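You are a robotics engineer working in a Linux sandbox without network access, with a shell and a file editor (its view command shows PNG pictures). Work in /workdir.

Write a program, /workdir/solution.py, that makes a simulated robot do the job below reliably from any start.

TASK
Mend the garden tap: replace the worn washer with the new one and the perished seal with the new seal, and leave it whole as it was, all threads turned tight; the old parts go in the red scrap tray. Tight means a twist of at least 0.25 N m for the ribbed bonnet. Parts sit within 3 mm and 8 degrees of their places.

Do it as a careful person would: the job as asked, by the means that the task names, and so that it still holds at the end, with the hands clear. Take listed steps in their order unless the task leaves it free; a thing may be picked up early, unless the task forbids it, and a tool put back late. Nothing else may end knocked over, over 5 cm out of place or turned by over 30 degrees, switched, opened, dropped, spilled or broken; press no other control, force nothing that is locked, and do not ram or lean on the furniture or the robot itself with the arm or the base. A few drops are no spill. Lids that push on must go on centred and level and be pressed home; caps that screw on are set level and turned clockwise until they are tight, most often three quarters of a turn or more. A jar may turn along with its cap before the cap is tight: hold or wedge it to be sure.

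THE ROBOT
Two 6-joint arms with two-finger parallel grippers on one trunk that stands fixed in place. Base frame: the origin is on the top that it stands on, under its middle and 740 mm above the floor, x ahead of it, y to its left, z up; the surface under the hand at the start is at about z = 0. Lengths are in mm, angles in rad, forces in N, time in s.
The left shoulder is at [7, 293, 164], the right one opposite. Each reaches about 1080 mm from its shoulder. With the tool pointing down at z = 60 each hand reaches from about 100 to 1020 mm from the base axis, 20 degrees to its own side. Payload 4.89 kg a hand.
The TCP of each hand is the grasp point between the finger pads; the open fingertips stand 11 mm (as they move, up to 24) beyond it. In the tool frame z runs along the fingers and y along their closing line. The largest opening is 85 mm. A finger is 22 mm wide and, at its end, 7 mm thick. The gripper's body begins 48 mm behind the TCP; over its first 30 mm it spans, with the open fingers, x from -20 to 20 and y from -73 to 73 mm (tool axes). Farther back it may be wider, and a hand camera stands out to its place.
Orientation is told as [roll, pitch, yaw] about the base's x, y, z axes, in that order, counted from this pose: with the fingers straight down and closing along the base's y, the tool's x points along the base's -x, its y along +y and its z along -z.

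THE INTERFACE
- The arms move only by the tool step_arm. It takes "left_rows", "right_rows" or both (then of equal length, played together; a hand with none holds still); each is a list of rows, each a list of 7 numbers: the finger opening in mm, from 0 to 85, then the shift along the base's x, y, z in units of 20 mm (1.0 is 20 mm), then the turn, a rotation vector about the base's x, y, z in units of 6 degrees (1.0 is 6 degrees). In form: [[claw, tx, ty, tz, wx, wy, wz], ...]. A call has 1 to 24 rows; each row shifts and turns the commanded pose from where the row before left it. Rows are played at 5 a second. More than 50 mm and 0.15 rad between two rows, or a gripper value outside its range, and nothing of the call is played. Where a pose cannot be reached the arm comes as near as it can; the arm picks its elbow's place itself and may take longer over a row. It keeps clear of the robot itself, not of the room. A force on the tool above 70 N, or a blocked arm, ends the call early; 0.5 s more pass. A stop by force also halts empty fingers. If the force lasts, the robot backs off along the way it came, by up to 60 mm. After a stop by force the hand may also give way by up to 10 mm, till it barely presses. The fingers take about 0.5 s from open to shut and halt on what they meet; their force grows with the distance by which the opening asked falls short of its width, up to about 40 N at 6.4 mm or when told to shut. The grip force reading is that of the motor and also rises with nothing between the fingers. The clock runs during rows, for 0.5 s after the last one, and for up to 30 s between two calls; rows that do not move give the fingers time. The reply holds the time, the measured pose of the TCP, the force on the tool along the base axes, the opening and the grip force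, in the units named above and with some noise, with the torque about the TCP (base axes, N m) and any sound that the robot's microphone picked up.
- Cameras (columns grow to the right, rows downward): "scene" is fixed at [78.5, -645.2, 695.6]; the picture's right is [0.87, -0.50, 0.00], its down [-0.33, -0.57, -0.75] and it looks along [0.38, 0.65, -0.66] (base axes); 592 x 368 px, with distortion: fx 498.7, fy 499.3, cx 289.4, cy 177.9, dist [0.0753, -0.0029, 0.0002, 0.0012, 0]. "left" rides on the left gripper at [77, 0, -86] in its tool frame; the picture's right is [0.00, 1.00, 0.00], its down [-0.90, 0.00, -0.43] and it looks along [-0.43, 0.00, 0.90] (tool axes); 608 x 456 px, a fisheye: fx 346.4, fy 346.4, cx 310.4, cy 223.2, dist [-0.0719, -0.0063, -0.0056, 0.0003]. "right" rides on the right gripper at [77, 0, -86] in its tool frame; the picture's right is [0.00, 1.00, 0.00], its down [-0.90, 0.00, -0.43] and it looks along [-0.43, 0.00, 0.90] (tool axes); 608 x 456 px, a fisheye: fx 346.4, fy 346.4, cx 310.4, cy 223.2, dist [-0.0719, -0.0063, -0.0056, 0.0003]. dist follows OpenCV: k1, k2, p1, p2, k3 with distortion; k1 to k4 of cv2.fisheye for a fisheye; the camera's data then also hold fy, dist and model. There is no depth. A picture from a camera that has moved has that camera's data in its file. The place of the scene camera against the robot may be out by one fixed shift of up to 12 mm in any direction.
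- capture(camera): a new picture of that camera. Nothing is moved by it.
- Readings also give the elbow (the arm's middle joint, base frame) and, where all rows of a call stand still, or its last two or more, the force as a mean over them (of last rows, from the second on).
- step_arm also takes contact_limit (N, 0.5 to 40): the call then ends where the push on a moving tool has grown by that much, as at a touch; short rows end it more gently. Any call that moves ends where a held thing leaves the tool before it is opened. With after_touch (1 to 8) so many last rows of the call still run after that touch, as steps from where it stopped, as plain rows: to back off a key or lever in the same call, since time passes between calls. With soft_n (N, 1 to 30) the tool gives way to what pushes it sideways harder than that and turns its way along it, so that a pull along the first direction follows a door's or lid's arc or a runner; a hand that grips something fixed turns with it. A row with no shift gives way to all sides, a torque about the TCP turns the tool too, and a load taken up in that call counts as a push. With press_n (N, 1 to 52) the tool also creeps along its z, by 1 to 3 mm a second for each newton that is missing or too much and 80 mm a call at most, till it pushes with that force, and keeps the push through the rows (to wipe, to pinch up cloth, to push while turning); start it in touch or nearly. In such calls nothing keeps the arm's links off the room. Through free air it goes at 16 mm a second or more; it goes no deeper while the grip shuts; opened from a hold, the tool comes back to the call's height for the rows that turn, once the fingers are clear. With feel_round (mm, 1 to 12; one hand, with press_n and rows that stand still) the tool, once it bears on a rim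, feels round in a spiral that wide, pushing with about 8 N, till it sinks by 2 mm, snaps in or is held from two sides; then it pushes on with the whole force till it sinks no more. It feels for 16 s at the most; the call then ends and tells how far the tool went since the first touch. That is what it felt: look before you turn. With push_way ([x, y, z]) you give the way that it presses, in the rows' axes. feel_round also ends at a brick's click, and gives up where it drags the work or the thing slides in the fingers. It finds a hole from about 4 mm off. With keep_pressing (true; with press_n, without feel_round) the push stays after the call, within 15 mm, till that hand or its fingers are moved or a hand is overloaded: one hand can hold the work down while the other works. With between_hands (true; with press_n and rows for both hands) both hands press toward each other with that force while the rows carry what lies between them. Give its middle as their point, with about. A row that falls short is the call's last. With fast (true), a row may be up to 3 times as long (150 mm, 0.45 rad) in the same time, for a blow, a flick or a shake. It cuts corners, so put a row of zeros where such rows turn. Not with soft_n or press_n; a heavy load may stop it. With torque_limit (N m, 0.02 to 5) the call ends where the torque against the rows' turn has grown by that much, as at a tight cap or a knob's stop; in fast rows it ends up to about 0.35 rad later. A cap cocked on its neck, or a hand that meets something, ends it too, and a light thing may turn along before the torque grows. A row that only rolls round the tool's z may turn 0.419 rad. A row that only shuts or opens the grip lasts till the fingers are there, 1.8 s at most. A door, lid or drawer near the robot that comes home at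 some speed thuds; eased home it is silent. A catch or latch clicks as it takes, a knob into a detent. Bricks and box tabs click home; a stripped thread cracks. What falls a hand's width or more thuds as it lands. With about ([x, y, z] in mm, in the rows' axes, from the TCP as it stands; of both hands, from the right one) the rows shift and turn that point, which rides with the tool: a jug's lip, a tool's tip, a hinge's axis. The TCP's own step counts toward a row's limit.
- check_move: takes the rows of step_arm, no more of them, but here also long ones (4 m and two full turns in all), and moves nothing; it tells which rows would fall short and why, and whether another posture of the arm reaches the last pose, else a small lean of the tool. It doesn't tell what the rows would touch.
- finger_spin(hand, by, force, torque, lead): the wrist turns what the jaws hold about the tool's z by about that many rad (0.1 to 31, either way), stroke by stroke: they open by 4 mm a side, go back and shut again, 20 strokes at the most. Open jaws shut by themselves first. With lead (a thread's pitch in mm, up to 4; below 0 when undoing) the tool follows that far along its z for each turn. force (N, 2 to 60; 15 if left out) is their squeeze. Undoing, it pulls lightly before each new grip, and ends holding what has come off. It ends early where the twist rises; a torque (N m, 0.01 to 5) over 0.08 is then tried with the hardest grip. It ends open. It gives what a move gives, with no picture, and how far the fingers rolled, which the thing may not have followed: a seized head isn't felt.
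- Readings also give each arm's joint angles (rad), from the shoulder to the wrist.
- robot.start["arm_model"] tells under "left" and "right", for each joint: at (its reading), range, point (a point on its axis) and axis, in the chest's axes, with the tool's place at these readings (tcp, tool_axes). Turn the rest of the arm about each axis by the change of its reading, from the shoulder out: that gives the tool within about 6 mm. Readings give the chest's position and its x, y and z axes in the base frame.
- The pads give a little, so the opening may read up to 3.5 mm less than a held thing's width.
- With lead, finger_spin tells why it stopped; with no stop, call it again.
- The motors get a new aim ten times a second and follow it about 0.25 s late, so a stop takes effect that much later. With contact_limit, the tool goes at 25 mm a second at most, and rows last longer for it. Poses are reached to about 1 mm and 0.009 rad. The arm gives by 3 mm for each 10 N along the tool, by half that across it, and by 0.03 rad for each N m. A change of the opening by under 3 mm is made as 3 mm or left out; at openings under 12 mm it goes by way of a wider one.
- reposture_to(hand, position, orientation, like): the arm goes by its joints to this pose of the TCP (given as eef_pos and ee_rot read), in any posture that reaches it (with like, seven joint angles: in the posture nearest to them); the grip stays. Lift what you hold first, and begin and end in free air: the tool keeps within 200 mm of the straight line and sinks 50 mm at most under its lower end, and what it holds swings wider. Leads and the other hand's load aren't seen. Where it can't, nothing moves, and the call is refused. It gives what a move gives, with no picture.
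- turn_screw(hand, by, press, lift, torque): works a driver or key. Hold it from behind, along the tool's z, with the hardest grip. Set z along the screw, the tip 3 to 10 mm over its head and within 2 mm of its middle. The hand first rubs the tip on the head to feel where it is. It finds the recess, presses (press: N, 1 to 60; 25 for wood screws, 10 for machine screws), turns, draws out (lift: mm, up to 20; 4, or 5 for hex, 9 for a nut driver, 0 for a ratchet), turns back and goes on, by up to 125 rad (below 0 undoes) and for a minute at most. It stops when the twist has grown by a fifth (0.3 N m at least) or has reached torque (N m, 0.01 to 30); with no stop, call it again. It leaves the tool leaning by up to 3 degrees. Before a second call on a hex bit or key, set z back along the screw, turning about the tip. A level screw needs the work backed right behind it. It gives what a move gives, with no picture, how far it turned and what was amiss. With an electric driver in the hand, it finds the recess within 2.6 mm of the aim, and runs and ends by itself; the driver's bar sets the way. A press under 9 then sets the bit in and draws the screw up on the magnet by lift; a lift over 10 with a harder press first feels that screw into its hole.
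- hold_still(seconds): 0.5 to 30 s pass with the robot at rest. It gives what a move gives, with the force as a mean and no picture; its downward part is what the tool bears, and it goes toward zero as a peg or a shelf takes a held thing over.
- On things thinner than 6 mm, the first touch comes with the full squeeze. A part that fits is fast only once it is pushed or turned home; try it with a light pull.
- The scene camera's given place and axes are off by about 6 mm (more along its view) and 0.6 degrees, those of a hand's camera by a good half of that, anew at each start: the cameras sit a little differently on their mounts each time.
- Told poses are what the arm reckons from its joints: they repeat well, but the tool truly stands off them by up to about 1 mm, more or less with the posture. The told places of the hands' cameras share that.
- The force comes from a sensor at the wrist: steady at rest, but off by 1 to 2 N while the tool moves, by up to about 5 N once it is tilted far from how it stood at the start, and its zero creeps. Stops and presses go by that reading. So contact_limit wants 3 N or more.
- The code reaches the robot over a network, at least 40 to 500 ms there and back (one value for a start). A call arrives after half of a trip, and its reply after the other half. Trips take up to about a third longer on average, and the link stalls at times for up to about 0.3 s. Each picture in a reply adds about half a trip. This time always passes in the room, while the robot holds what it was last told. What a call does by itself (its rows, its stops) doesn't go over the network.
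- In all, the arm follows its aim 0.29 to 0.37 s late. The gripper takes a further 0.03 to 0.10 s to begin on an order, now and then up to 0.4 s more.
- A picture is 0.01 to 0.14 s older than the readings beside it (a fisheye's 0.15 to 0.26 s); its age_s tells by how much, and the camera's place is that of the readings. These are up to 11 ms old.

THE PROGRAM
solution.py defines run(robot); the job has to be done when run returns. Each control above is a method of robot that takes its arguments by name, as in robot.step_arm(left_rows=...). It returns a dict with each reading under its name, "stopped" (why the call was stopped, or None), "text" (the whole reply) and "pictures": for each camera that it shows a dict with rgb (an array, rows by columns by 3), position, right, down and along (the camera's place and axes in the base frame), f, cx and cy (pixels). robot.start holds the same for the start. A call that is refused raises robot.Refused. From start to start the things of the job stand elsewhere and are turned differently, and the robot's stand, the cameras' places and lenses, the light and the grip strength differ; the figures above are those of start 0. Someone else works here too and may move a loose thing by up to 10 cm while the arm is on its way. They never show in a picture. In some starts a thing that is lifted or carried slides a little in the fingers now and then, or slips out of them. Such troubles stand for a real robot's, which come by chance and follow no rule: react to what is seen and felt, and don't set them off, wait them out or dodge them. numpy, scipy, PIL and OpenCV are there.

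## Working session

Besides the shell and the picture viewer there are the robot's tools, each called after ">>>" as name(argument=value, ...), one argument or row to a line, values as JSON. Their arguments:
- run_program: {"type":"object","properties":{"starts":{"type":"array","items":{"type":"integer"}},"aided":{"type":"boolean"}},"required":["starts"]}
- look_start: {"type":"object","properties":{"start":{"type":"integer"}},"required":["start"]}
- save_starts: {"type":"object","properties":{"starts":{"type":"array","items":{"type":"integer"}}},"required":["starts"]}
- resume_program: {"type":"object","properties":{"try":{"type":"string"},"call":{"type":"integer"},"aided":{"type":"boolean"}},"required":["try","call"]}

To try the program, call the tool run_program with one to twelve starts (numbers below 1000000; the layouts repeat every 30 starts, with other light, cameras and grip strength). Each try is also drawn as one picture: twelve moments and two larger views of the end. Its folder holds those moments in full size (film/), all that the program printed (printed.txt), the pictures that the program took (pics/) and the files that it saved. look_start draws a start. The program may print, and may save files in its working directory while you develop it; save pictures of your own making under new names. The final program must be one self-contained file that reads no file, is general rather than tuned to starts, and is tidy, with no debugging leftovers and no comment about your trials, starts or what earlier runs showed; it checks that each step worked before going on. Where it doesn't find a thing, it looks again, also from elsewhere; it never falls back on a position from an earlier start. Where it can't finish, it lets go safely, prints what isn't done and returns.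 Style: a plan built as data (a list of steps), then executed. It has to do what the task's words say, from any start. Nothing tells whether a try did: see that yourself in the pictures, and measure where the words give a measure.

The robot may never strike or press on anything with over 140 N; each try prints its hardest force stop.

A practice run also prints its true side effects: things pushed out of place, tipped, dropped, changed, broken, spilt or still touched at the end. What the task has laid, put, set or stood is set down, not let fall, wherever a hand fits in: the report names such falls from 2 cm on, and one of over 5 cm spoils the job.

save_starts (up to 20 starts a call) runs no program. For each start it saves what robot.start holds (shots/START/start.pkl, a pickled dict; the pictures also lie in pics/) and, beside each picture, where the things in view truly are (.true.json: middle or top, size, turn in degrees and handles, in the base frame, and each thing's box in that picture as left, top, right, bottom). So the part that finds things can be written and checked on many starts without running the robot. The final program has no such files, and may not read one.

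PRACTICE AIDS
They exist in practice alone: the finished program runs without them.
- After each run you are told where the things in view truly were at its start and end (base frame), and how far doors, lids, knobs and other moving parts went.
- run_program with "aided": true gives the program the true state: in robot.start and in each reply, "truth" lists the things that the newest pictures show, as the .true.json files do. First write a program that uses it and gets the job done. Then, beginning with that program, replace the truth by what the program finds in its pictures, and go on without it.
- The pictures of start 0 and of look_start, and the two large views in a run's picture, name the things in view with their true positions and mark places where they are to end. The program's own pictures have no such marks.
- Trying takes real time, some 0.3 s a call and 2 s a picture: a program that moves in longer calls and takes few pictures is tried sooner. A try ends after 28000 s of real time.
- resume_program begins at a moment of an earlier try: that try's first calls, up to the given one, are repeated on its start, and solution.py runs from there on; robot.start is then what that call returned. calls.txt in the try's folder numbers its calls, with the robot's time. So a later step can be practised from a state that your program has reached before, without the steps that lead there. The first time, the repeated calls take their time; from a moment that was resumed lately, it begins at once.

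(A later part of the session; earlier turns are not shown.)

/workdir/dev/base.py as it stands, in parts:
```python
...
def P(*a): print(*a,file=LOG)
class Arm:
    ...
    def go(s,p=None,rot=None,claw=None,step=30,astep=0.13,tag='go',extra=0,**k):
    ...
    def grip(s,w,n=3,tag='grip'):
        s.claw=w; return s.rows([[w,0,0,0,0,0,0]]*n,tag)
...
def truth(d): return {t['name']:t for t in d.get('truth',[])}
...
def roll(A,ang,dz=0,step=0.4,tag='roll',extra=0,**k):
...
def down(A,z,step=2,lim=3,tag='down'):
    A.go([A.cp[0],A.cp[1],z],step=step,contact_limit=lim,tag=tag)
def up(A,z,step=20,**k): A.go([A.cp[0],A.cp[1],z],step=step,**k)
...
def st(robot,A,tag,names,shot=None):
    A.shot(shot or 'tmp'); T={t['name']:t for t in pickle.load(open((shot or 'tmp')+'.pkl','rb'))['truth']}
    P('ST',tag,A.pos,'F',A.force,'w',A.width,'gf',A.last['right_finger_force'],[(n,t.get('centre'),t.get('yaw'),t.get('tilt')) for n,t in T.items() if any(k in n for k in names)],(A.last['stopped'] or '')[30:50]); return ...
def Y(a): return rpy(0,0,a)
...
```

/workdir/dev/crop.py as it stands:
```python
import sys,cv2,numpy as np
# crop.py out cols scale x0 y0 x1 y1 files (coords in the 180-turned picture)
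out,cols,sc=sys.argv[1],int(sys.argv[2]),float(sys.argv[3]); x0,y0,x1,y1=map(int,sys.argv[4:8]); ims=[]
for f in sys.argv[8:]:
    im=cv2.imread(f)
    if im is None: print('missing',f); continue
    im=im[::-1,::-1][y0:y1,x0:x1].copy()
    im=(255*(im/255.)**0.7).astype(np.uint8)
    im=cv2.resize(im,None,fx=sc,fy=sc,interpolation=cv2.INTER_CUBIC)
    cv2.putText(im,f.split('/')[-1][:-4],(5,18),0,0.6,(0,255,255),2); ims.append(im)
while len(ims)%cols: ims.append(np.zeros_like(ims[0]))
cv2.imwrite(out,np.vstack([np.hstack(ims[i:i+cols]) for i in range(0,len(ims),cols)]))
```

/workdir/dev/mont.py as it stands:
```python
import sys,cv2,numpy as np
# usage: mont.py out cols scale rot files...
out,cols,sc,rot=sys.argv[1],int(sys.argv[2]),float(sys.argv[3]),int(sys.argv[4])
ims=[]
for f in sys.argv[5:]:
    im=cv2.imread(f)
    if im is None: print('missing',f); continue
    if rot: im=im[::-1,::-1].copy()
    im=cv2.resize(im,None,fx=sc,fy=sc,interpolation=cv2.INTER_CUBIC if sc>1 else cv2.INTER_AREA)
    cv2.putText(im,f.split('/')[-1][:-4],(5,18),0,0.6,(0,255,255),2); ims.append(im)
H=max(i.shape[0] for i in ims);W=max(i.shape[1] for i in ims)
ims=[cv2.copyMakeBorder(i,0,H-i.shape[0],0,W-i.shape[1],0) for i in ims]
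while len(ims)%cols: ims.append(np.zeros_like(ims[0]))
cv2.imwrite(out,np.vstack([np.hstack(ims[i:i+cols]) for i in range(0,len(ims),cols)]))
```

```bash
cd /workdir; ls runs/00[3-9]*/*.png runs/01[01]*/*.png | grep -v film | tr '\n' ' '; grep -l -i perish dev/e*.py
```

```text
runs/003_start0/a0.png runs/003_start0/a1.png runs/003_start0/a2.png runs/003_start0/a3.png runs/003_start0/a4.png runs/003_start0/leaf0.png runs/003_start0/leaf1.png runs/003_start0/leaf2.png runs/003_start0/leaf3.png runs/003_start0/leaf4.png runs/003_start0/s0.png runs/003_start0/s1.png runs/003_start0/s2.png runs/003_start0/w0.png runs/004_start0/f0.png runs/004_start0/f20.png runs/004_start0/f38.png runs/004_start0/f45.png runs/004_start0/f60.png runs/004_start0/f8.png runs/004_start0/f85.png runs/004_start0/h0.png runs/004_start0/h1.png runs/004_start0/h2.png runs/004_start0/h3.png runs/004_start0/h3s.png runs/005_start0/b0.png runs/005_start0/b1.png runs/005_start0/b2.png runs/005_start0/b3.png runs/005_start0/k0.png runs/006_start0/c0.png runs/007_start0/c0.png runs/007_start0/c1.png runs/007_start0/c2.png runs/007_start0/c3.png runs/007_start0/c4.png runs/007_start0/c5.png runs/007_start0/c6.png runs/008_start0/d0.png runs/008_start0/d1.png runs/008_start0/d2.png runs/008_start0/d3.png runs/008_start0/d4.png runs/008_start0/d5.png runs/008_start0/d6.png runs/008_start0/d7.png runs/008_start0/d8.png runs/008_start0/d9.png runs/008_start0/e1.png runs/008_start0/e2.png runs/008_start0/e3.png runs/008_start0/e33.png runs/008_start0/e36.png runs/008_start0/e40.png runs/008_start0/g0.png runs/008_start0/g1.png runs/008_start0/g2.png runs/008_start0/g3.png runs/008_start0/i0.png runs/008_start0/i1.png runs/008_start0/i2.png runs/008_start0/i3.png runs/008_start0/i4.png runs/008_start0/i5.png runs/009_start0/e0.png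 runs/009_start0/e1.png runs/009_start0/e2.png runs/009_start0/e2b.png runs/009_start0/e3.png runs/009_start0/i0.png runs/009_start0/i1.png runs/009_start0/i2.png runs/009_start0/i3.png runs/009_start0/i4.png runs/009_start0/i5.png runs/010_start0/e33.png runs/010_start0/e36.png runs/010_start0/e39.png runs/010_start0/i36.png runs/010_start0/i39.png runs/010_start0/j45.png runs/010_start0/j48.png runs/010_start0/j52.png runs/010_start0/j58.png runs/010_start0/u114.png runs/010_start0/u117.png runs/010_start0/u121.png runs/010_start0/u126.png runs/010_start0/u132.png runs/010_start0/u140.png runs/011_start0/e36.png runs/011_start0/i36.png runs/011_start0/j0.png runs/011_start0/j1.png runs/011_start0/j2.png runs/011_start0/j3.png runs/011_start0/j4.png runs/011_start0/j5.png runs/011_start0/j6.png runs/011_start0/u0.png runs/011_start0/u1.png runs/011_start0/u2.png runs/011_start0/u3.png runs/011_start0/u4.png runs/011_start0/u5.png dev/e5.py
dev/e6.py
dev/e7.py
```

```bash
cd /workdir; python dev/mont.py v/a.png 3 0.8 1 runs/007_start0/c{1,2,3,4,5,6}.png; cat dev/e7.py; cat runs/010_start0/printed.txt | cut -c1-220 | head -60
```

```text
def run(robot):
    A=Arm(robot,'right'); Y=rpy(0,0,-1.57); Z=rpy(0,0,0); A.claw=50
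    A.go([268,-50,105],Y)
    A.grip(40,2)
    for w in (35.5,): A.grip(w,3); A.shot(f'e36')
    for i,z in enumerate((108,113,120,130,150)): up(A,z,3); tr(robot,['perished'],'right'); A.shot(f'u{i}')
    up(A,190); A.go([288,175,180],Z); A.shot('u5'); tr(robot,['perished'],'right'); A.go([288,175,40]); down(A,20); A.grip(45); up(A,190)
    A.go([307,-209,190],Z,claw=50); A.go([307,-209,35]); A.grip(40,2)
    for w in (35.5,): A.grip(w,3); A.shot(f'i36')
    for i,z in enumerate((38,43,50,60,80)): up(A,z,3); tr(robot,['new seal','bobbin'],'right'); A.shot(f'j{i}')
    up(A,190); A.go([268,-50,190],Y); A.go([268,-50,135]); A.shot('j5'); tr(robot,['new seal'],'right'); down(A,95); tr(robot,['new'],'right'); A.shot('j6'); A.grip(48); up(A,200); tr(robot,['seal'])
go right t 393.0 pos [268.7 -50.1 112.1] rot [0.002, 0.002, -1.569] F [ 0.3 -0.8 -0.4] T [0.13 0.05 0.  ] w 50.4 gf 0.0 stop None
grip right t 394.6 pos [268.8 -50.  112.1] rot [-0.004, -0.005, -1.569] F [ 0.4 -0.5 -0.6] T [0.1  0.06 0.01] w 42.3 gf 0.1 stop None
grip right t 396.3 pos [268.8 -50.  112. ] rot [-0.004, -0.005, -1.569] F [ 0.  -0.5 -0.8] T [0.08 0.01 0.01] w 39.2 gf 0.0 stop None
grip right t 398.5 pos [268.8 -50.  112.2] rot [-0.004, -0.005, -1.569] F [-0.1 -1.3 -0.1] T [0.18 0.02 0.02] w 36.8 gf 1.4 stop None
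grip right t 400.9 pos [268.9 -49.8 114.6] rot [-0.005, -0.004, -1.569] F [ 1.2 -1.2  7.7] T [0.08 0.11 0.02] w 31.8 gf 1.2 stop None
go right t 402.8 pos [268.4 -49.9 114.7] rot [-0.002, -0.005, -1.569] F [ 0.9 -0.8  2.3] T [ 0.12 -0.07  0.  ] w 31.5 gf 0.9 stop None
   TRUTH [('perished seal', [267.0, -50.0, 90.0], -90.0, 0, [88.0, 92.0])]
go right t 405.2 pos [268.3 -50.1 116.4] rot [-0.004, -0.005, -1.569] F [-0.3  0.2 -0.8] T [-0.01 -0.03  0.01] w 31.5 gf 0.0 stop None
   TRUTH [('perished seal', [267.0, -50.0, 90.0], -90.0, 0, [88.0, 92.0])]
go right t 407.8 pos [268.4 -50.3 120.4] rot [-0.004, -0.005, -1.569] F [ 0.   0.  -0.7] T [0.01 0.01 0.  ] w 31.5 gf 0.0 stop None
   TRUTH [('perished seal', [267.0, -50.0, 90.0], -90.0, 0, [88.0, 92.0])]
go right t 410.5 pos [268.1 -50.2 125.8] rot [-0.004, -0.005, -1.569] F [-0.3 -1.1 -1.4] T [ 0.17 -0.02  0.02] w 31.5 gf 0.0 stop None
   TRUTH [('perished seal', [267.0, -50.0, 90.0], -90.0, 0, [88.0, 92.0])]
go right t 413.1 pos [268.4 -50.2 131.8] rot [-0.004, -0.005, -1.569] F [ 0.6  0.2 -1.2] T [-0.02  0.08  0.01] w 31.5 gf 0.2 stop None
   TRUTH [('perished seal', [267.0, -50.0, 90.0], -90.0, 0, [88.0, 92.0])]
go right t 415.9 pos [268.2 -50.  139.6] rot [-0.004, -0.005, -1.569] F [ 0.2 -0.2 -0.8] T [0.03 0.03 0.  ] w 31.5 gf 0.0 stop None
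   TRUTH [('perished seal', [267.0, -50.0, 90.0], -90.0, 0, [88.0, 92.0])]
grip right t 418.9 pos [268.2 -50.  139.5] rot [-0.004, -0.005, -1.569] F [ 0.  -0.5 -1.3] T [0.07 0.01 0.  ] w 50.8 gf 0.1 stop None
go right t 420.5 pos [268.2 -50.1 189.6] rot [-0.004, -0.005, -1.569] F [-0.8 -0.5 -0.7] T [ 0.08 -0.1   0.  ] w 50.8 gf 0.1 stop None
go right t 424.2 pos [ 307.  -208.6  189.2] rot [0.002, 0.002, 0.002] F [ 0.  -0.4 -1.6] T [0.06 0.02 0.01] w 50.8 gf 0.1 stop None
go right t 426.2 pos [ 306.7 -209.2   43.6] rot [0.0, 0.004, 0.0] F [ 0.6 -1.1 -0.6] T [0.17 0.09 0.02] w 50.4 gf 0.2 stop None
grip right t 427.9 pos [ 306.6 -209.2   43.6] rot [0.0, 0.002, 0.0] F [ 1.1 -0.9 -0.3] T [0.13 0.16 0.02] w 42.3 gf 0.0 stop None
grip right t 429.5 pos [ 306.7 -209.2   43.6] rot [0.0, 0.002, 0.0] F [ 0.7 -1.1 -0.1] T [0.16 0.11 0.03] w 39.5 gf 0.1 stop None
grip right t 431.8 pos [ 306.5 -209.2   44.5] rot [0.0, 0.002, 0.0] F [ 0.3 -0.7  2.3] T [0.1  0.12 0.  ] w 36.4 gf 0.0 stop None
go right t 433.6 pos [ 306.5 -209.2   44.5] rot [0.0, 0.002, 0.0] F [ 0.6 -0.6  0.1] T [0.1  0.08 0.01] w 36.8 gf 0.5 stop None
   TRUTH [('new seal', [307.0, -209.0, 21.0], -127.0, 0, [19.0, 23.0]), ('single bobbin block', [307.0, -209.0, 11.0], -127.0, 0, [0.0, 22.0])]
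go right t 436.2 pos [ 306.4 -209.2   47.5] rot [0.0, 0.002, 0.0] F [-0.4 -0.6 -1. ] T [ 0.09 -0.06  0.  ] w 36.4 gf 0.0 stop None
   TRUTH [('new seal', [307.0, -209.0, 21.0], -127.0, 0, [19.0, 23.0]), ('single bobbin block', [307.0, -209.0, 11.0], -127.0, 0, [0.0, 22.0])]
go right t 438.9 pos [ 307.  -208.7   51.4] rot [0.0, 0.002, 0.0] F [ 0.4 -0.6 -0.8] T [0.12 0.07 0.  ] w 36.4 gf 0.1 stop None
   TRUTH [('new seal', [307.0, -209.0, 21.0], -127.0, 0, [19.0, 23.0]), ('single bobbin block', [307.0, -209.0, 11.0], -127.0, 0, [0.0, 22.0])]
go right t 441.5 pos [ 307.1 -208.5   57.9] rot [0.0, 0.002, 0.0] F [ 0.  -0.5 -0.4] T [0.07 0.   0.  ] w 36.4 gf 0.0 stop None
   TRUTH [('new seal', [307.0, -209.0, 21.0], -127.0, 0, [19.0, 23.0]), ('single bobbin block', [307.0, -209.0, 11.0], -127.0, 0, [0.0, 22.0])]
```

View /workdir/v/a.png

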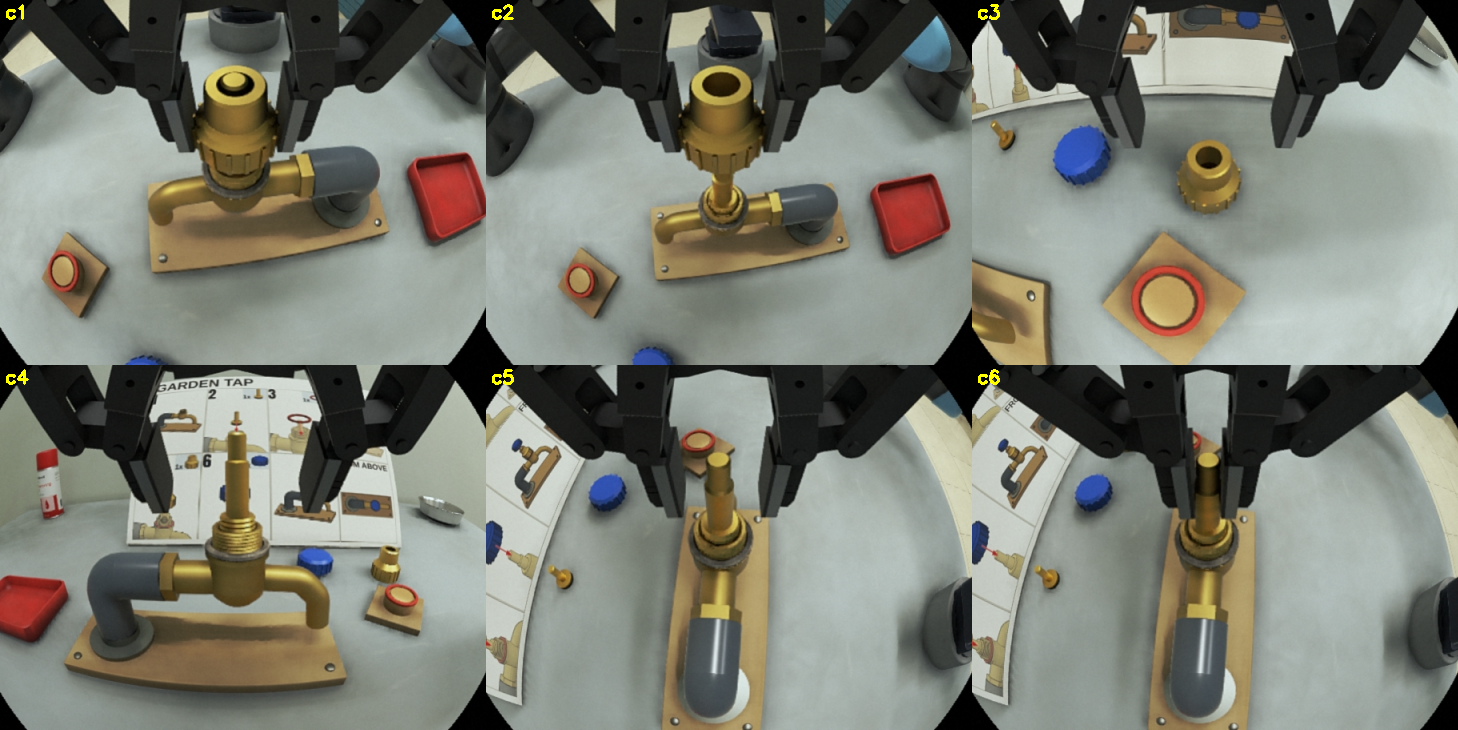

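```bash
cd /workdir; python dev/crop.py v/a.png 2 6 235 150 355 310 runs/007_start0/c4.png runs/008_start0/d1.png; cat dev/e6.py; grep -v TRUTH runs/011_start0/printed.txt | cut -c1-170 | head -12;  grep  TRUTH runs/011_start0/printed.txt | cut -c1-170 | head -6; cat dev/e5.py
```

```text
def run(robot):
    A=Arm(robot,'right'); Y=rpy(0,0,-1.57); Z=rpy(0,0,0); A.claw=50
    A.go([268,-50,104],Y)
    A.grip(0,4); A.shot('e0')
    for z in (107,110,114,120,128,140): up(A,z,3); tr(robot,['perished'],'right')
    A.shot('e1'); up(A,180); A.shot('e2')
    A.go([288,175,180],Z); A.shot('e2b'); tr(robot,['perished'],'right'); A.go([288,175,40]); down(A,20); A.grip(45); up(A,120); A.shot('e3'); tr(robot,['perished','worn']); up(A,200)
    A.go([307,-209,200],Z,claw=50); A.go([307,-209,36]); A.shot('i0'); A.grip(0); A.shot('i1'); up(A,55,3); A.shot('i2'); tr(robot,['new seal'],'right'); up(A,190)
    A.go([268,-50,190],Y); A.go([268,-50,135]); A.shot('i3'); down(A,95); tr(robot,['new'],'right'); A.shot('i4'); A.grip(48); up(A,200); tr(robot,['new']); A.shot('i5')
go right t 392.9 pos [268.6 -50.2 104.3] rot [0.002, 0.002, -1.569] F [-0.2 -0.7 -0.5] T [ 0.1  -0.03  0.02] w 50.4 gf 0.0 stop None
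grip right t 394.6 pos [268.4 -50.  104.4] rot [-0.004, -0.005, -1.569] F [ 0.1 -0.3 -0.8] T [0.05 0.03 0.02] w 40.2 gf 0.1 stop None
grip right t 396.4 pos [268.3 -50.  104.3] rot [-0.004, -0.005, -1.569] F [-1.  -0.4 -0.2] T [ 0.07 -0.09  0.03] w 36.8 gf 4.9 stop None
go right t 398.3 pos [268.3 -50.  104.4] rot [-0.004, -0.005, -1.569] F [ 0.7  1.  -9.3] T [ 0.07 -0.05  0.  ] w 36.8 gf 5.4 stop None
go right t 400.9 pos [268.3 -50.  104.6] rot [-0.004, -0.005, -1.569] F [  4.1   3.4 -19.2] T [ 0.2  -0.01  0.  ] w 36.8 gf 19.2 stop None
go right t 403.0 pos [268.3 -50.1 114. ] rot [-0.004, -0.004, -1.569] F [-0.2 -0.3 -1.1] T [ 0.04 -0.02 -0.01] w 36.8 gf 3.7 stop stopped in row 1 (right hand): the held 
      ['stopped in row 1 (right hand): the held thing left the tool; the commanded pose is now the measured one']
go right t 406.4 pos [268.2 -50.  130.2] rot [-0.004, -0.004, -1.569] F [ 0.1 -1.1 -0.8] T [0.18 0.03 0.  ] w 35.7 gf 0.0 stop None
go right t 410.0 pos [267.8 -50.5 150.5] rot [-0.004, -0.004, -1.569] F [-0.2 -0.6 -0.8] T [0.11 0.   0.  ] w 35.7 gf 0.1 stop None
go right t 412.6 pos [267.8 -50.4 190.9] rot [-0.004, -0.004, -1.569] F [ 0.5 -0.5 -0.8] T [0.08 0.08 0.01] w 35.7 gf 0.1 stop None
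go right t 416.3 pos [287.9 174.8 179.5] rot [-0.001, 0.002, 0.0] F [ 0.1 -1.1 -0.7] T [0.16 0.   0.02] w 35.7 gf 0.0 stop None
go right t 419.4 pos [287.8 174.4  40.1] rot [-0.001, 0.002, -0.002] F [ 0.2 -0.3 -0.5] T [0.04 0.04 0.02] w 35.7 gf 0.0 stop None
   TRUTH [('perished seal', [268.0, -50.0, 90.0], -90.0, 0, [88.0, 92.0])]
   TRUTH [('perished seal', [269.0, -49.0, 95.0], -90.0, 1, [93.0, 97.0])]
   TRUTH [('perished seal', [268.0, -50.0, 95.0], -90.0, 0, [93.0, 97.0])]
   TRUTH [('perished seal', [267.0, -50.0, 90.0], -90.0, 0, [88.0, 92.0])]
   TRUTH [('perished seal', [267.0, -50.0, 90.0], -90.0, 0, [88.0, 92.0])]
   TRUTH [('perished seal', [267.0, -50.0, 90.0], -90.0, 0, [88.0, 92.0])]
def run(robot):
    A=Arm(robot,'right'); Y=rpy(0,0,-1.57); Z=rpy(0,0,0)
    up(A,215,8); A.shot('d0'); tr(robot,['spindle','worn'])
    A.go([220,-240,215],Z); A.go([220,-240,65]); down(A,45); A.grip(35); A.shot('d1'); up(A,110); A.shot('d2'); tr(robot,['spindle'])
    up(A,200); side(A,'d3')
    A.go([268,-50,200],Y,claw=30); A.go([268,-50,150]); A.shot('d4'); fine(A,[268,-50,132]); A.grip(0,4); A.shot('d5')
    up(A,145,3,contact_limit=8); up(A,180); A.shot('d6')
    A.go([288,225,180],Z); A.go([288,225,60]); down(A,30); A.grip(25); up(A,180); tr(robot,['worn'])
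    A.go([340,-50,160],Z,claw=60); A.shot('d7'); A.go([340,-50,200]); side(A,'d8')
    A.go([268,-50,200],Y,claw=50); fine(A,[268,-50,110]); A.shot('d9')
    for w in (40,36,33): A.grip(w,3); A.shot(f'e{w}')
    up(A,125,2,contact_limit=8); A.shot('e1'); tr(robot,['perished']); up(A,180); A.shot('e2')
    A.go([288,175,180],Z); A.go([288,175,40]); down(A,20); A.grip(45); up(A,120); A.shot('e3'); tr(robot,['perished','worn']); up(A,200)
    A.go([427,-39,200],claw=30); fine(A,[427,-39,44]); A.shot('g0'); A.grip(0,4); A.shot('g1'); up(A,190)
    A.go([268,-50,190],Y); fine(A,[268,-50,155]); A.shot('g2'); down(A,125); tr(robot,['new washer']); A.shot('g3'); A.grip(25); up(A,200); tr(robot,['new washer'])
    A.go([307,-209,200],Z,claw=50); fine(A,[307,-209,41]); A.shot('i0'); A.grip(35); A.shot('i1'); up(A,55,3); A.shot('i2'); up(A,190)
    A.go([268,-50,190],Y); fine(A,[268,-50,135]); A.shot('i3'); down(A,105); tr(robot,['new']); A.shot('i4'); A.grip(48); up(A,200); tr(robot,['new']); A.shot('i5')
```

View /workdir/v/a.png

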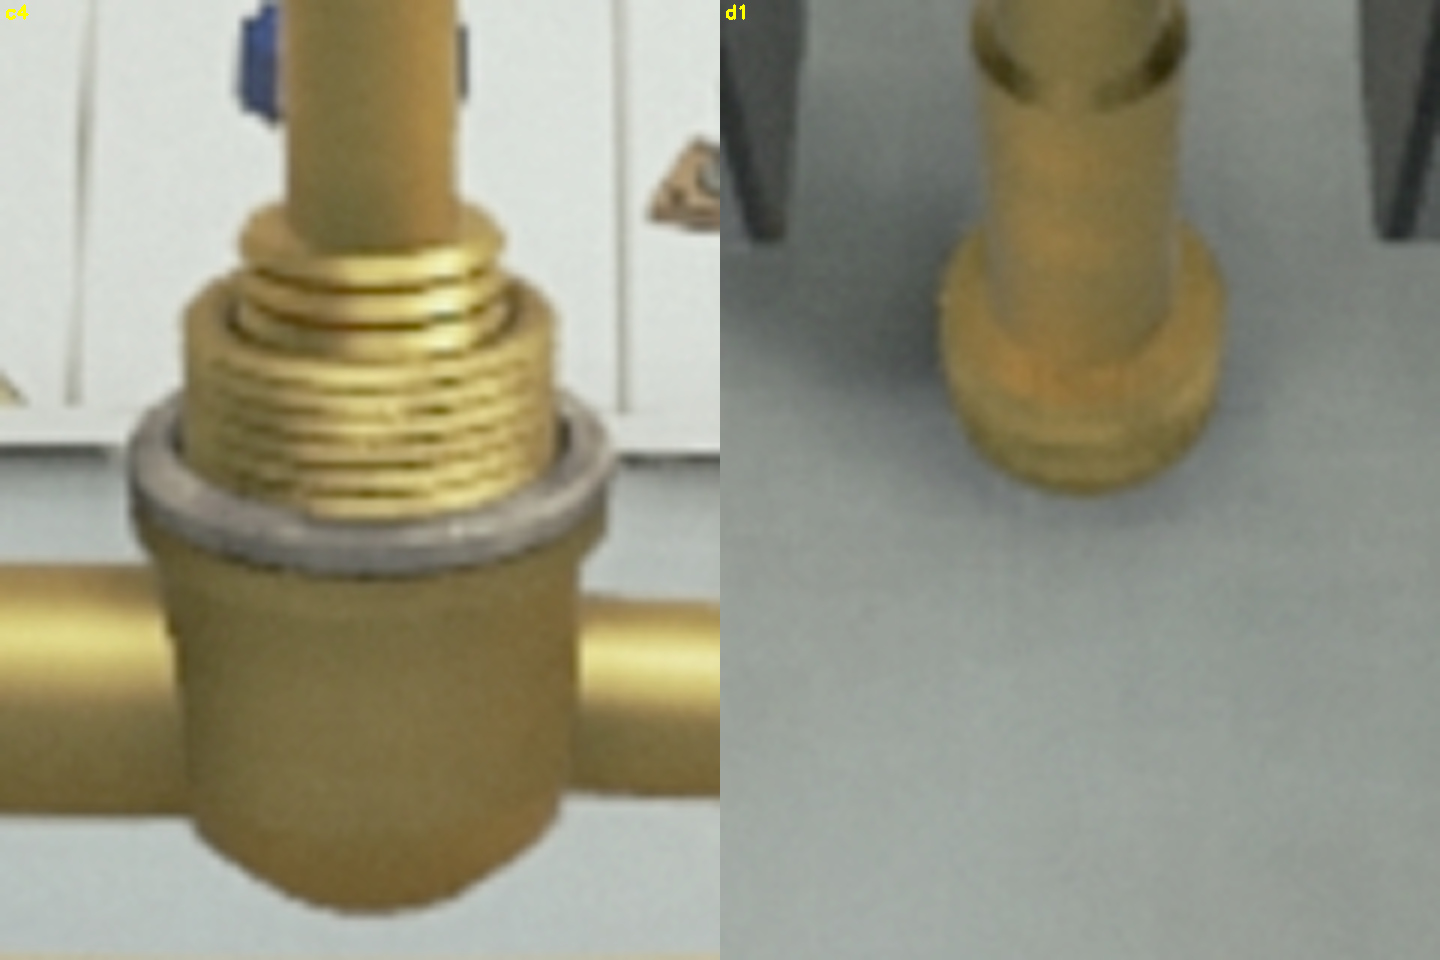

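```bash
cd /workdir; cat > dev/m2.py <<'EOF'
def run(robot):
    A=Arm(robot,'right'); A.claw=48; c=np.array([268.,-50.])
    A.go([c[0],c[1],160],Y(-1.57))
    up(A,120); A.grip(32,2); down(A,108,1); st(robot,A,'touch',['perish']); up(A,119); A.grip(44,2)
    up(A,109.8); A.grip(40,2); A.grip(34.5,3); st(robot,A,'grip',['perish'],'g')
    up(A,113,1.5); st(robot,A,'up',['perish'],'a0')
    roll(A,0.262); up(A,110.3,1.5); st(robot,A,'rolled',['perish'],'a1')
    A.grip(44,2); roll(A,-0.262); up(A,100); st(robot,A,'deep',['perish'],'a2'); A.grip(40,2); A.grip(35,3); st(robot,A,'grip',['perish'])
    z=100
    for i,dz in enumerate((3,6,12)):
        up(A,z+dz,1.5); st(robot,A,dz,['perish'],f'a{i+3}')
    A.grip(0,3); st(robot,A,'full',['perish','worn'],'f')
    for i,dz in enumerate((20,28,36,46)):
        up(A,z+dz,3); T=st(robot,A,dz,['perish'],f'b{i}')
    up(A,200); st(robot,A,'top',['perish','worn'],'top')
EOF
cat dev/base.py dev/m2.py > solution.py
```

```text
(no output)
```

>>> resume_program(
  try="020_start0",
  call=111,
  aided=true,
)

```text
start 0: the program ran to its end; ended at 270 s after 41 calls; force stops 0; side effects: tap seal worn is still touched; picture: runs/023_start0/film.png
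truly, at the start (base frame, mm): new washer middle [427.0, -39.0, 16.0], turned 81.0 degrees; new seal middle [307.0, -209.0, 21.0], turned -127.0 degrees; ribbed bonnet middle [268.0, -50.0, 110.0], turned -90.0 degrees; blue handwheel middle [268.0, -50.0, 152.0], turned -90.0 degrees; perished seal middle [268.0, -50.0, 90.0], turned -90.0 degrees; tap scrap top [288.0, 200.0, 4.0], turned -90.0 degrees; garden tap leaflet middle [560.0, -97.0, 133.0], turned -92.0 degrees; red scrap tray middle [288.0, 200.0, 11.0], turned -90.0 degrees; single bobbin block middle [307.0, -209.0, 11.0], turned -127.0 degrees
truly, at the end (base frame, mm): new washer middle [427.0, -39.0, 16.0], turned 81.0 degrees; new seal middle [307.0, -209.0, 21.0], turned -127.0 degrees; brass spindle middle [300.0, 110.0, 30.0], turned 0.0 degrees; ribbed bonnet middle [368.0, 129.0, 19.0], turned 138.0 degrees; blue handwheel middle [367.0, 60.0, 11.0], turned 0.0 degrees; worn washer middle [268.0, -50.0, 104.0], turned -90.0 degrees; perished seal middle [268.0, -50.0, 181.0], turned -75.0 degrees; tap scrap top [288.0, 200.0, 4.0], turned -90.0 degrees; single bobbin block middle [307.0, -209.0, 11.0], turned -127.0 degrees; garden tap leaflet middle [560.0, -97.0, 133.0], turned -92.0 degrees; red scrap tray middle [288.0, 200.0, 11.0], turned -90.0 degrees
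```

```bash
cd /workdir; grep ST runs/023*/log.txt | cut -c1-250
```

```text
ST touch [268.2 -50.  114.9] F [-0.2 -0.6 -0.2] w 32.5 gf 0.1 [('perished seal', [268.0, -50.0, 90.0], -90.0, 0)]  the force on the to
ST grip [268.4 -49.6 109.9] F [-0.4 -0.8  0. ] w 36.8 gf 7.9 [('perished seal', [268.0, -50.0, 90.0], -90.0, 0)] 
ST up [268.6 -49.9 112.9] F [-0.5 -0.8 -0.4] w 36.8 gf 8.0 [('perished seal', [268.0, -50.0, 93.0], -90.0, 0)] 
ST rolled [268.5 -49.7 110.7] F [-0.5 -0.7  1.5] w 36.8 gf 7.8 [('perished seal', [268.0, -50.0, 91.0], -75.0, 0)] 
ST deep [268.7 -50.1  99.8] F [-0.2 -1.  -0.8] w 44.4 gf 0.1 [('perished seal', [268.0, -50.0, 90.0], -75.0, 0)] 
ST grip [268.6 -50.1  99.9] F [-0.1 -0.5 -0.6] w 37.4 gf 10.3 [('perished seal', [268.0, -50.0, 90.0], -75.0, 0)] 
ST 3 [268.4 -49.8 102.5] F [ 0.1 -0.4 -0.6] w 37.4 gf 10.8 [('perished seal', [268.0, -50.0, 93.0], -75.0, 0)] 
ST 6 [268.5 -50.2 105.6] F [-0.1 -1.  -0.1] w 37.4 gf 10.7 [('perished seal', [268.0, -50.0, 96.0], -75.0, 0)] 
ST 12 [268.6 -49.7 111.8] F [-0.5  0.2 -0.8] w 37.4 gf 10.8 [('perished seal', [268.0, -50.0, 102.0], -75.0, 0)] 
ST full [268.6 -49.7 111.8] F [-0.4  0.2 -0.8] w 37.4 gf 37.2 [('worn washer', [268.0, -50.0, 104.0], -90.0, 0), ('perished seal', [268.0, -50.0, 102.0], -75.0, 0)] 
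ST 20 [268.3 -49.9 119.9] F [-0.3 -0.2 -1.5] w 37.4 gf 37.7 [('perished seal', [268.0, -50.0, 110.0], -75.0, 0)] 
ST 28 [268.4 -49.9 128.1] F [-0.3 -0.6 -0.7] w 37.4 gf 37.2 [('perished seal', [268.0, -50.0, 118.0], -75.0, 0)] 
ST 36 [268.1 -50.1 136.7] F [-0.5 -0.1 -1.3] w 32.5 gf 41.0 [('perished seal', [268.0, -50.0, 120.0], -75.0, 0)] 
ST 46 [268.2 -50.4 145.9] F [-0.8  0.  -1.3] w 17.5 gf 39.5 [('perished seal', [268.0, -50.0, 126.0], -75.0, 0)] 
ST top [268.2 -50.3 200.1] F [ 0.4  0.5 -1.2] w 17.1 gf 40.0 [('worn washer', [268.0, -50.0, 104.0], -90.0, 0), ('perished seal', [268.0, -50.0, 181.0], -75.0, 0)] 
```

```bash
cd /workdir; cat > dev/m2.py <<'EOF'
def run(robot):
    t0=time.time()
    A=Arm(robot,'right'); A.claw=48; c=np.array([268.,-50.])
    A.go([c[0],c[1],160],Y(-1.57)); P('ST wall',time.time()-t0)
    up(A,109.8); A.grip(34.5,3)
    up(A,112,1.5); roll(A,0.262); up(A,110.6,1.5)
    A.grip(44,2); roll(A,-0.262)
    for k,sp in enumerate((0.4,1.0,20,0.2)):
        up(A,97); A.grip(35,3); up(A,112,5); A.grip(0,2); up(A,125,5); T=st(robot,A,f'speed{sp}',['perish'])
        if sp<5:
            for i in range(12):
                up(A,A.cp[2]+2,sp); P('ST  ',A.pos[2],A.width)
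                if A.width<19: break
        up(A,165,20); T=st(robot,A,'clear',['perish'],f'c{k}')
        r=T.get('perished seal')
        if r is None or r['centre'][2]<125: return
        off=A.pos[2]-r['centre'][2]
        up(A,124+off,20); up(A,110+off,3,contact_limit=8); st(robot,A,'on stem',['perish'])
        up(A,111,3,contact_limit=5); st(robot,A,'on neck',['perish']); A.grip(44,2); st(robot,A,'released',['perish'])
    P('ST wall',time.time()-t0)
EOF
cat dev/base.py dev/m2.py > solution.py
```

```text
(no output)
```

>>> resume_program(
  try="020_start0",
  call=111,
  aided=true,
)

```text
start 0: the program ran to its end; ended at 300 s after 48 calls; force stops 0; side effects: none; picture: runs/024_start0/film.png
truly, at the start (base frame, mm): new washer middle [427.0, -39.0, 16.0], turned 81.0 degrees; new seal middle [307.0, -209.0, 21.0], turned -127.0 degrees; ribbed bonnet middle [268.0, -50.0, 110.0], turned -90.0 degrees; blue handwheel middle [268.0, -50.0, 152.0], turned -90.0 degrees; perished seal middle [268.0, -50.0, 90.0], turned -90.0 degrees; tap scrap top [288.0, 200.0, 4.0], turned -90.0 degrees; garden tap leaflet middle [560.0, -97.0, 133.0], turned -92.0 degrees; red scrap tray middle [288.0, 200.0, 11.0], turned -90.0 degrees; single bobbin block middle [307.0, -209.0, 11.0], turned -127.0 degrees
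truly, at the end (base frame, mm): new washer middle [427.0, -39.0, 16.0], turned 81.0 degrees; new seal middle [307.0, -209.0, 21.0], turned -127.0 degrees; brass spindle middle [300.0, 110.0, 30.0], turned 0.0 degrees; ribbed bonnet middle [368.0, 129.0, 19.0], turned 138.0 degrees; blue handwheel middle [367.0, 60.0, 11.0], turned 0.0 degrees; worn washer middle [268.0, -50.0, 104.0], turned -90.0 degrees; perished seal middle [269.0, -51.0, 98.0], turned -88.0 degrees; tap scrap top [288.0, 200.0, 4.0], turned -90.0 degrees; single bobbin block middle [307.0, -209.0, 11.0], turned -127.0 degrees; red scrap tray middle [288.0, 200.0, 11.0], turned -90.0 degrees; garden tap leaflet middle [560.0, -97.0, 133.0], turned -92.0 degrees
```

```bash
cd /workdir; grep ST runs/024*/log.txt | cut -c1-200
```

```text
ST wall 3.5123612880706787
ST speed0.4 [267.9 -50.4 124.6] F [-0.3 -1.3 -0.9] w 36.8 gf 35.0 [('perished seal', [268.0, -50.0, 120.0], -85.0, 0)] 
ST   126.8 35.7
ST   128.4 36.0
ST   130.8 34.3
ST   132.3 36.4
ST   134.6 35.7
ST   136.5 36.0
ST   138.6 28.3
ST   141.0 16.8
ST clear [268.3 -50.3 164.5] F [ 0.3 -1.  -0.9] w 16.8 gf 39.2 [('perished seal', [268.0, -50.0, 145.0], -90.0, 0)] 
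ST on stem [268.  -49.9 129.1] F [-0.5 -0.8 -0.5] w 36.0 gf 39.9 [('perished seal', [268.0, -50.0, 112.0], -90.0, 0)] 
ST on neck [268.1 -49.6 111.2] F [-0.7 -1.1 -0.9] w 36.4 gf 39.9 [('perished seal', [268.0, -50.0, 94.0], -90.0, 0)] 
ST released [268.1 -49.6 111.2] F [-0.4 -1.1 -0.8] w 44.4 gf 0.1 [('perished seal', [268.0, -50.0, 90.0], -90.0, 0)] 
ST speed1.0 [268.1 -50.3 108.6] F [  7.9   8.1 -48.5] w 36.8 gf 39.2 [('perished seal', [268.0, -50.0, 90.0], -90.0, 0)] 
ST   108.6 36.8
ST   129.4 36.8
ST   130.8 36.8
ST   132.8 36.8
ST   134.8 36.8
ST   136.9 36.8
ST   138.7 36.8
ST   140.6 34.3
ST   144.3 0.0
ST clear [268.3 -49.5 163.4] F [-1.  -0.6 -0.7] w 0.0 gf 28.4 [('perished seal', [269.0, -51.0, 98.0], -88.0, 28)]  the held thing left
```

```bash
cd /workdir; cat > dev/m3.py <<'EOF'
def run(robot):
    t0=time.time()
    T=truth(robot.start)
    A=Arm(robot,'right'); A.claw=25
    if 'new seal' not in T or 'new washer' not in T:
        A.go([300,-150,330],step=45); T.update(truth(robot.capture(camera='right')))
    c=np.array(T['new seal']['centre']); w=np.array(T['new washer']['centre'])
    k0=int(c[0]+c[1])%4
    A.go([w[0],w[1],330],step=45); A.go([w[0],w[1],70],step=45); A.go([w[0],w[1],44]); A.grip(0,1); up(A,190,45); A.go([c[0],c[1],190],step=45); A.go([c[0],c[1],70],step=45); down(A,60,1); A.grip(20,1)
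    A.grip(46,1)
    for k in range(4):
        sp=(7,14,25,49)[(k+k0)%4]
        A.go([c[0],c[1],33]); A.grip(0,2); up(A,50,6); T=st(robot,A,'grip',['new seal']); o0=A.pos[2]-T['new seal']['centre'][2]
        up(A,50+49,sp); T=st(robot,A,'clear',['new seal']); r=T.get('new seal'); off=A.pos[2]-r['centre'][2]
        P('RES speed',sp,'off',round(o0,1),round(off,1),'w',A.width,'tilt',r['tilt'])
        if r['centre'][2]<60: return
        up(A,38+off,sp,); T=st(robot,A,'stem',['new seal']); r=T.get('new seal'); off2=A.pos[2]-r['centre'][2]
        P('RES   back',round(off2,1),'w',A.width,'tilt',r['tilt'],r['centre'][:2]-c[:2])
        A.go([c[0],c[1],22+off2]); A.grip(46,1)
    P('RES wall',time.time()-t0,A.last['time'])
EOF
cat dev/base.py dev/m3.py > solution.py
```

```text
(no output)
```

>>> run_program(
  starts=[1,4,12,18,22,0],
  aided=true,
)

```text
start 1: the program ran to its end; ended at 24 s after 16 calls; force stops 0; side effects: none; picture: runs/025_start1/film.png
truly, at the start (base frame, mm): new washer middle [309.0, -267.0, 16.0], turned 117.0 degrees; new seal middle [431.0, -147.0, 21.0], turned -117.0 degrees; brass spindle middle [268.0, -100.0, 125.0], turned -90.0 degrees; ribbed bonnet middle [268.0, -100.0, 110.0], turned -90.0 degrees; blue handwheel middle [268.0, -100.0, 152.0], turned -90.0 degrees; perished seal middle [268.0, -100.0, 90.0], turned -90.0 degrees; tap scrap top [288.0, 150.0, 4.0], turned -90.0 degrees; garden tap leaflet middle [636.0, -38.0, 133.0], turned -95.0 degrees; steel parts dish middle [648.0, -620.0, 21.0], turned -90.0 degrees; single bobbin block middle [431.0, -147.0, 11.0], turned -117.0 degrees
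truly, at the end (base frame, mm): new washer middle [431.0, -147.0, 38.0], turned 117.0 degrees; new seal middle [431.0, -152.0, 25.0], turned -128.0 degrees; ribbed bonnet middle [268.0, -100.0, 110.0], turned -90.0 degrees; blue handwheel middle [268.0, -100.0, 152.0], turned -90.0 degrees; perished seal middle [268.0, -100.0, 90.0], turned -90.0 degrees; tap scrap top [288.0, 150.0, 4.0], turned -90.0 degrees; single bobbin block middle [431.0, -147.0, 11.0], turned -117.0 degrees; garden tap leaflet middle [636.0, -38.0, 133.0], turned -95.0 degrees; red scrap tray middle [288.0, 150.0, 11.0], turned -90.0 degrees

start 4: the program ran to its end; ended at 49 s after 46 calls; force stops 2, the hardest at 70 N; side effects: none; picture: runs/025_start4/film.png
truly, at the start (base frame, mm): new washer middle [242.0, -179.0, 16.0], turned -129.0 degrees; new seal middle [355.0, -220.0, 21.0], turned -68.0 degrees; ribbed bonnet middle [268.0, -50.0, 110.0], turned -90.0 degrees; blue handwheel middle [268.0, -50.0, 152.0], turned -90.0 degrees; perished seal middle [268.0, -50.0, 90.0], turned -90.0 degrees; tap scrap top [288.0, 200.0, 4.0], turned -90.0 degrees; garden tap leaflet middle [596.0, 81.0, 133.0], turned -82.0 degrees; single bobbin block middle [355.0, -220.0, 11.0], turned -68.0 degrees
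truly, at the end (base frame, mm): new washer middle [351.0, -203.0, 22.0], turned 124.0 degrees; new seal middle [496.0, -26.0, 2.0], turned 174.0 degrees; ribbed bonnet middle [268.0, -50.0, 110.0], turned -90.0 degrees; blue handwheel middle [268.0, -50.0, 152.0], turned -90.0 degrees; perished seal middle [268.0, -50.0, 90.0], turned -90.0 degrees; tap scrap top [288.0, 200.0, 4.0], turned -90.0 degrees; single bobbin block middle [352.0, -225.0, 11.0], turned -67.0 degrees; garden tap leaflet middle [596.0, 81.0, 133.0], turned -82.0 degrees; red scrap tray middle [288.0, 200.0, 11.0], turned -90.0 degrees

start 12: the program ran to its end; ended at 24 s after 16 calls; force stops 0; side effects: none; picture: runs/025_start12/film.png
truly, at the start (base frame, mm): new washer middle [359.0, -17.0, 16.0], turned -109.0 degrees; new seal middle [387.0, -167.0, 21.0], turned -63.0 degrees; brass spindle middle [268.0, 0.0, 125.0], turned -90.0 degrees; ribbed bonnet middle [268.0, 0.0, 110.0], turned -90.0 degrees; blue handwheel middle [268.0, 0.0, 152.0], turned -90.0 degrees; perished seal middle [268.0, 0.0, 90.0], turned -90.0 degrees; tap scrap top [288.0, 250.0, 4.0], turned -90.0 degrees; lid middle [678.0, 480.0, 153.0], turned -90.0 degrees; penetrating oil can middle [678.0, 480.0, 81.0], turned -90.0 degrees; garden tap leaflet middle [598.0, 31.0, 133.0], turned -94.0 degrees; single bobbin block middle [387.0, -167.0, 11.0], turned -63.0 degrees
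truly, at the end (base frame, mm): new washer middle [359.0, -17.0, 16.0], turned -109.0 degrees; new seal middle [385.0, -168.0, 22.0], turned -58.0 degrees; brass spindle middle [267.0, 0.0, 125.0], turned -90.0 degrees; ribbed bonnet middle [268.0, 0.0, 110.0], turned -90.0 degrees; blue handwheel middle [267.0, 0.0, 152.0], turned -89.0 degrees; perished seal middle [268.0, 0.0, 90.0], turned -90.0 degrees; tap scrap top [288.0, 250.0, 4.0], turned -90.0 degrees; single bobbin block middle [388.0, -168.0, 11.0], turned -64.0 degrees; garden tap leaflet middle [598.0, 31.0, 133.0], turned -94.0 degrees; lid middle [678.0, 480.0, 153.0], turned -90.0 degrees; penetrating oil can middle [678.0, 480.0, 81.0], turned -90.0 degrees; red scrap tray middle [288.0, 250.0, 11.0], turned -90.0 degrees; steel parts dish middle [648.0, -520.0, 21.0], turned -90.0 degrees

start 18: the program ran to its end; ended at 24 s after 16 calls; force stops 0; side effects: none; picture: runs/025_start18/film.png
truly, at the start (base frame, mm): new washer middle [108.0, -96.0, 16.0], turned -71.0 degrees; new seal middle [357.0, -189.0, 21.0], turned -102.0 degrees; ribbed bonnet middle [268.0, 0.0, 110.0], turned -90.0 degrees; blue handwheel middle [268.0, 0.0, 152.0], turned -90.0 degrees; perished seal middle [268.0, 0.0, 90.0], turned -90.0 degrees; tap scrap top [288.0, 250.0, 4.0], turned -90.0 degrees; garden tap leaflet middle [544.0, 98.0, 133.0], turned -88.0 degrees; single bobbin block middle [357.0, -189.0, 11.0], turned -102.0 degrees
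truly, at the end (base frame, mm): new washer middle [357.0, -189.0, 38.0], turned -71.0 degrees; new seal middle [357.0, -191.0, 22.0], turned -86.0 degrees; ribbed bonnet middle [268.0, 0.0, 110.0], turned -90.0 degrees; blue handwheel middle [268.0, 0.0, 152.0], turned -90.0 degrees; perished seal middle [268.0, 0.0, 90.0], turned -90.0 degrees; tap scrap top [288.0, 250.0, 4.0], turned -90.0 degrees; single bobbin block middle [357.0, -189.0, 11.0], turned -102.0 degrees; garden tap leaflet middle [544.0, 98.0, 133.0], turned -88.0 degrees; steel parts dish middle [648.0, -520.0, 21.0], turned -90.0 degrees

start 22: the program ran to its end; ended at 30 s after 16 calls; force stops 0; side effects: tap washer is still touched; picture: runs/025_start22/film.png
truly, at the start (base frame, mm): new washer middle [170.0, -126.0, 16.0], turned -101.0 degrees; new seal middle [381.0, -221.0, 21.0], turned -103.0 degrees; ribbed bonnet middle [268.0, -150.0, 110.0], turned -90.0 degrees; blue handwheel middle [268.0, -150.0, 152.0], turned -90.0 degrees; perished seal middle [268.0, -150.0, 90.0], turned -90.0 degrees; tap scrap top [288.0, 100.0, 4.0], turned -90.0 degrees; garden tap leaflet middle [552.0, -155.0, 133.0], turned -90.0 degrees; single bobbin block middle [381.0, -221.0, 11.0], turned -103.0 degrees; red scrap tray middle [288.0, 100.0, 11.0], turned -90.0 degrees
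truly, at the end (base frame, mm): new washer middle [362.0, -221.0, 78.0], turned -92.0 degrees; new seal middle [376.0, -237.0, 18.0], turned -123.0 degrees; brass spindle middle [267.0, -150.0, 125.0], turned -54.0 degrees; ribbed bonnet middle [268.0, -150.0, 110.0], turned -58.0 degrees; blue handwheel middle [267.0, -150.0, 152.0], turned -54.0 degrees; perished seal middle [268.0, -150.0, 90.0], turned -90.0 degrees; tap scrap top [288.0, 100.0, 4.0], turned -90.0 degrees; single bobbin block middle [379.0, -221.0, 11.0], turned -97.0 degrees; garden tap leaflet middle [552.0, -155.0, 133.0], turned -90.0 degrees; red scrap tray middle [288.0, 100.0, 11.0], turned -90.0 degrees

start 0: the program ran to its end; ended at 26 s after 16 calls; force stops 0; side effects: none; picture: runs/025_start0/film.png
truly, at the start (base frame, mm): new washer middle [427.0, -39.0, 16.0], turned 81.0 degrees; new seal middle [307.0, -209.0, 21.0], turned -127.0 degrees; ribbed bonnet middle [268.0, -50.0, 110.0], turned -90.0 degrees; blue handwheel middle [268.0, -50.0, 152.0], turned -90.0 degrees; perished seal middle [268.0, -50.0, 90.0], turned -90.0 degrees; tap scrap top [288.0, 200.0, 4.0], turned -90.0 degrees; garden tap leaflet middle [560.0, -97.0, 133.0], turned -92.0 degrees; red scrap tray middle [288.0, 200.0, 11.0], turned -90.0 degrees; single bobbin block middle [307.0, -209.0, 11.0], turned -127.0 degrees
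truly, at the end (base frame, mm): new washer middle [307.0, -209.0, 38.0], turned 81.0 degrees; new seal middle [306.0, -209.0, 21.0], turned -126.0 degrees; ribbed bonnet middle [268.0, -50.0, 110.0], turned -90.0 degrees; blue handwheel middle [268.0, -50.0, 152.0], turned -90.0 degrees; perished seal middle [268.0, -50.0, 90.0], turned -90.0 degrees; tap scrap top [288.0, 200.0, 4.0], turned -90.0 degrees; single bobbin block middle [307.0, -209.0, 11.0], turned -127.0 degrees; garden tap leaflet middle [560.0, -97.0, 133.0], turned -92.0 degrees; red scrap tray middle [288.0, 200.0, 11.0], turned -90.0 degrees
```

```bash
cd /workdir; grep RES runs/025*/log.txt | cut -c1-200
```

```text
runs/025_start0/log.txt:RES speed 25 off 12.4 77.9 w 0.0 tilt 0
runs/025_start1/log.txt:RES speed 7 off 12.3 57.4 w 0.0 tilt 19
runs/025_start12/log.txt:RES speed 7 off 28.8 77.0 w 0.0 tilt 6
runs/025_start18/log.txt:RES speed 7 off 11.6 61.0 w 0.0 tilt 6
runs/025_start22/log.txt:RES speed 7 off 18.2 81.4 w 7.6 tilt 29
runs/025_start4/log.txt:RES speed 49 off 12.2 17.8 w 17.2 tilt 1
runs/025_start4/log.txt:RES   back 16.3 w 31.6 tilt 1 [0. 1.]
runs/025_start4/log.txt:RES speed 7 off 13.0 23.0 w 17.6 tilt 0
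runs/025_start4/log.txt:RES   back 48.3 w 8.0 tilt 5 [3. 2.]
runs/025_start4/log.txt:RES speed 14 off 10.0 31.0 w 4.0 tilt 86
runs/025_start4/log.txt:RES   back 27.9 w 3.2 tilt 89 [3. 3.]
runs/025_start4/log.txt:RES speed 25 off 47.8 96.7 w 0.0 tilt 180
```

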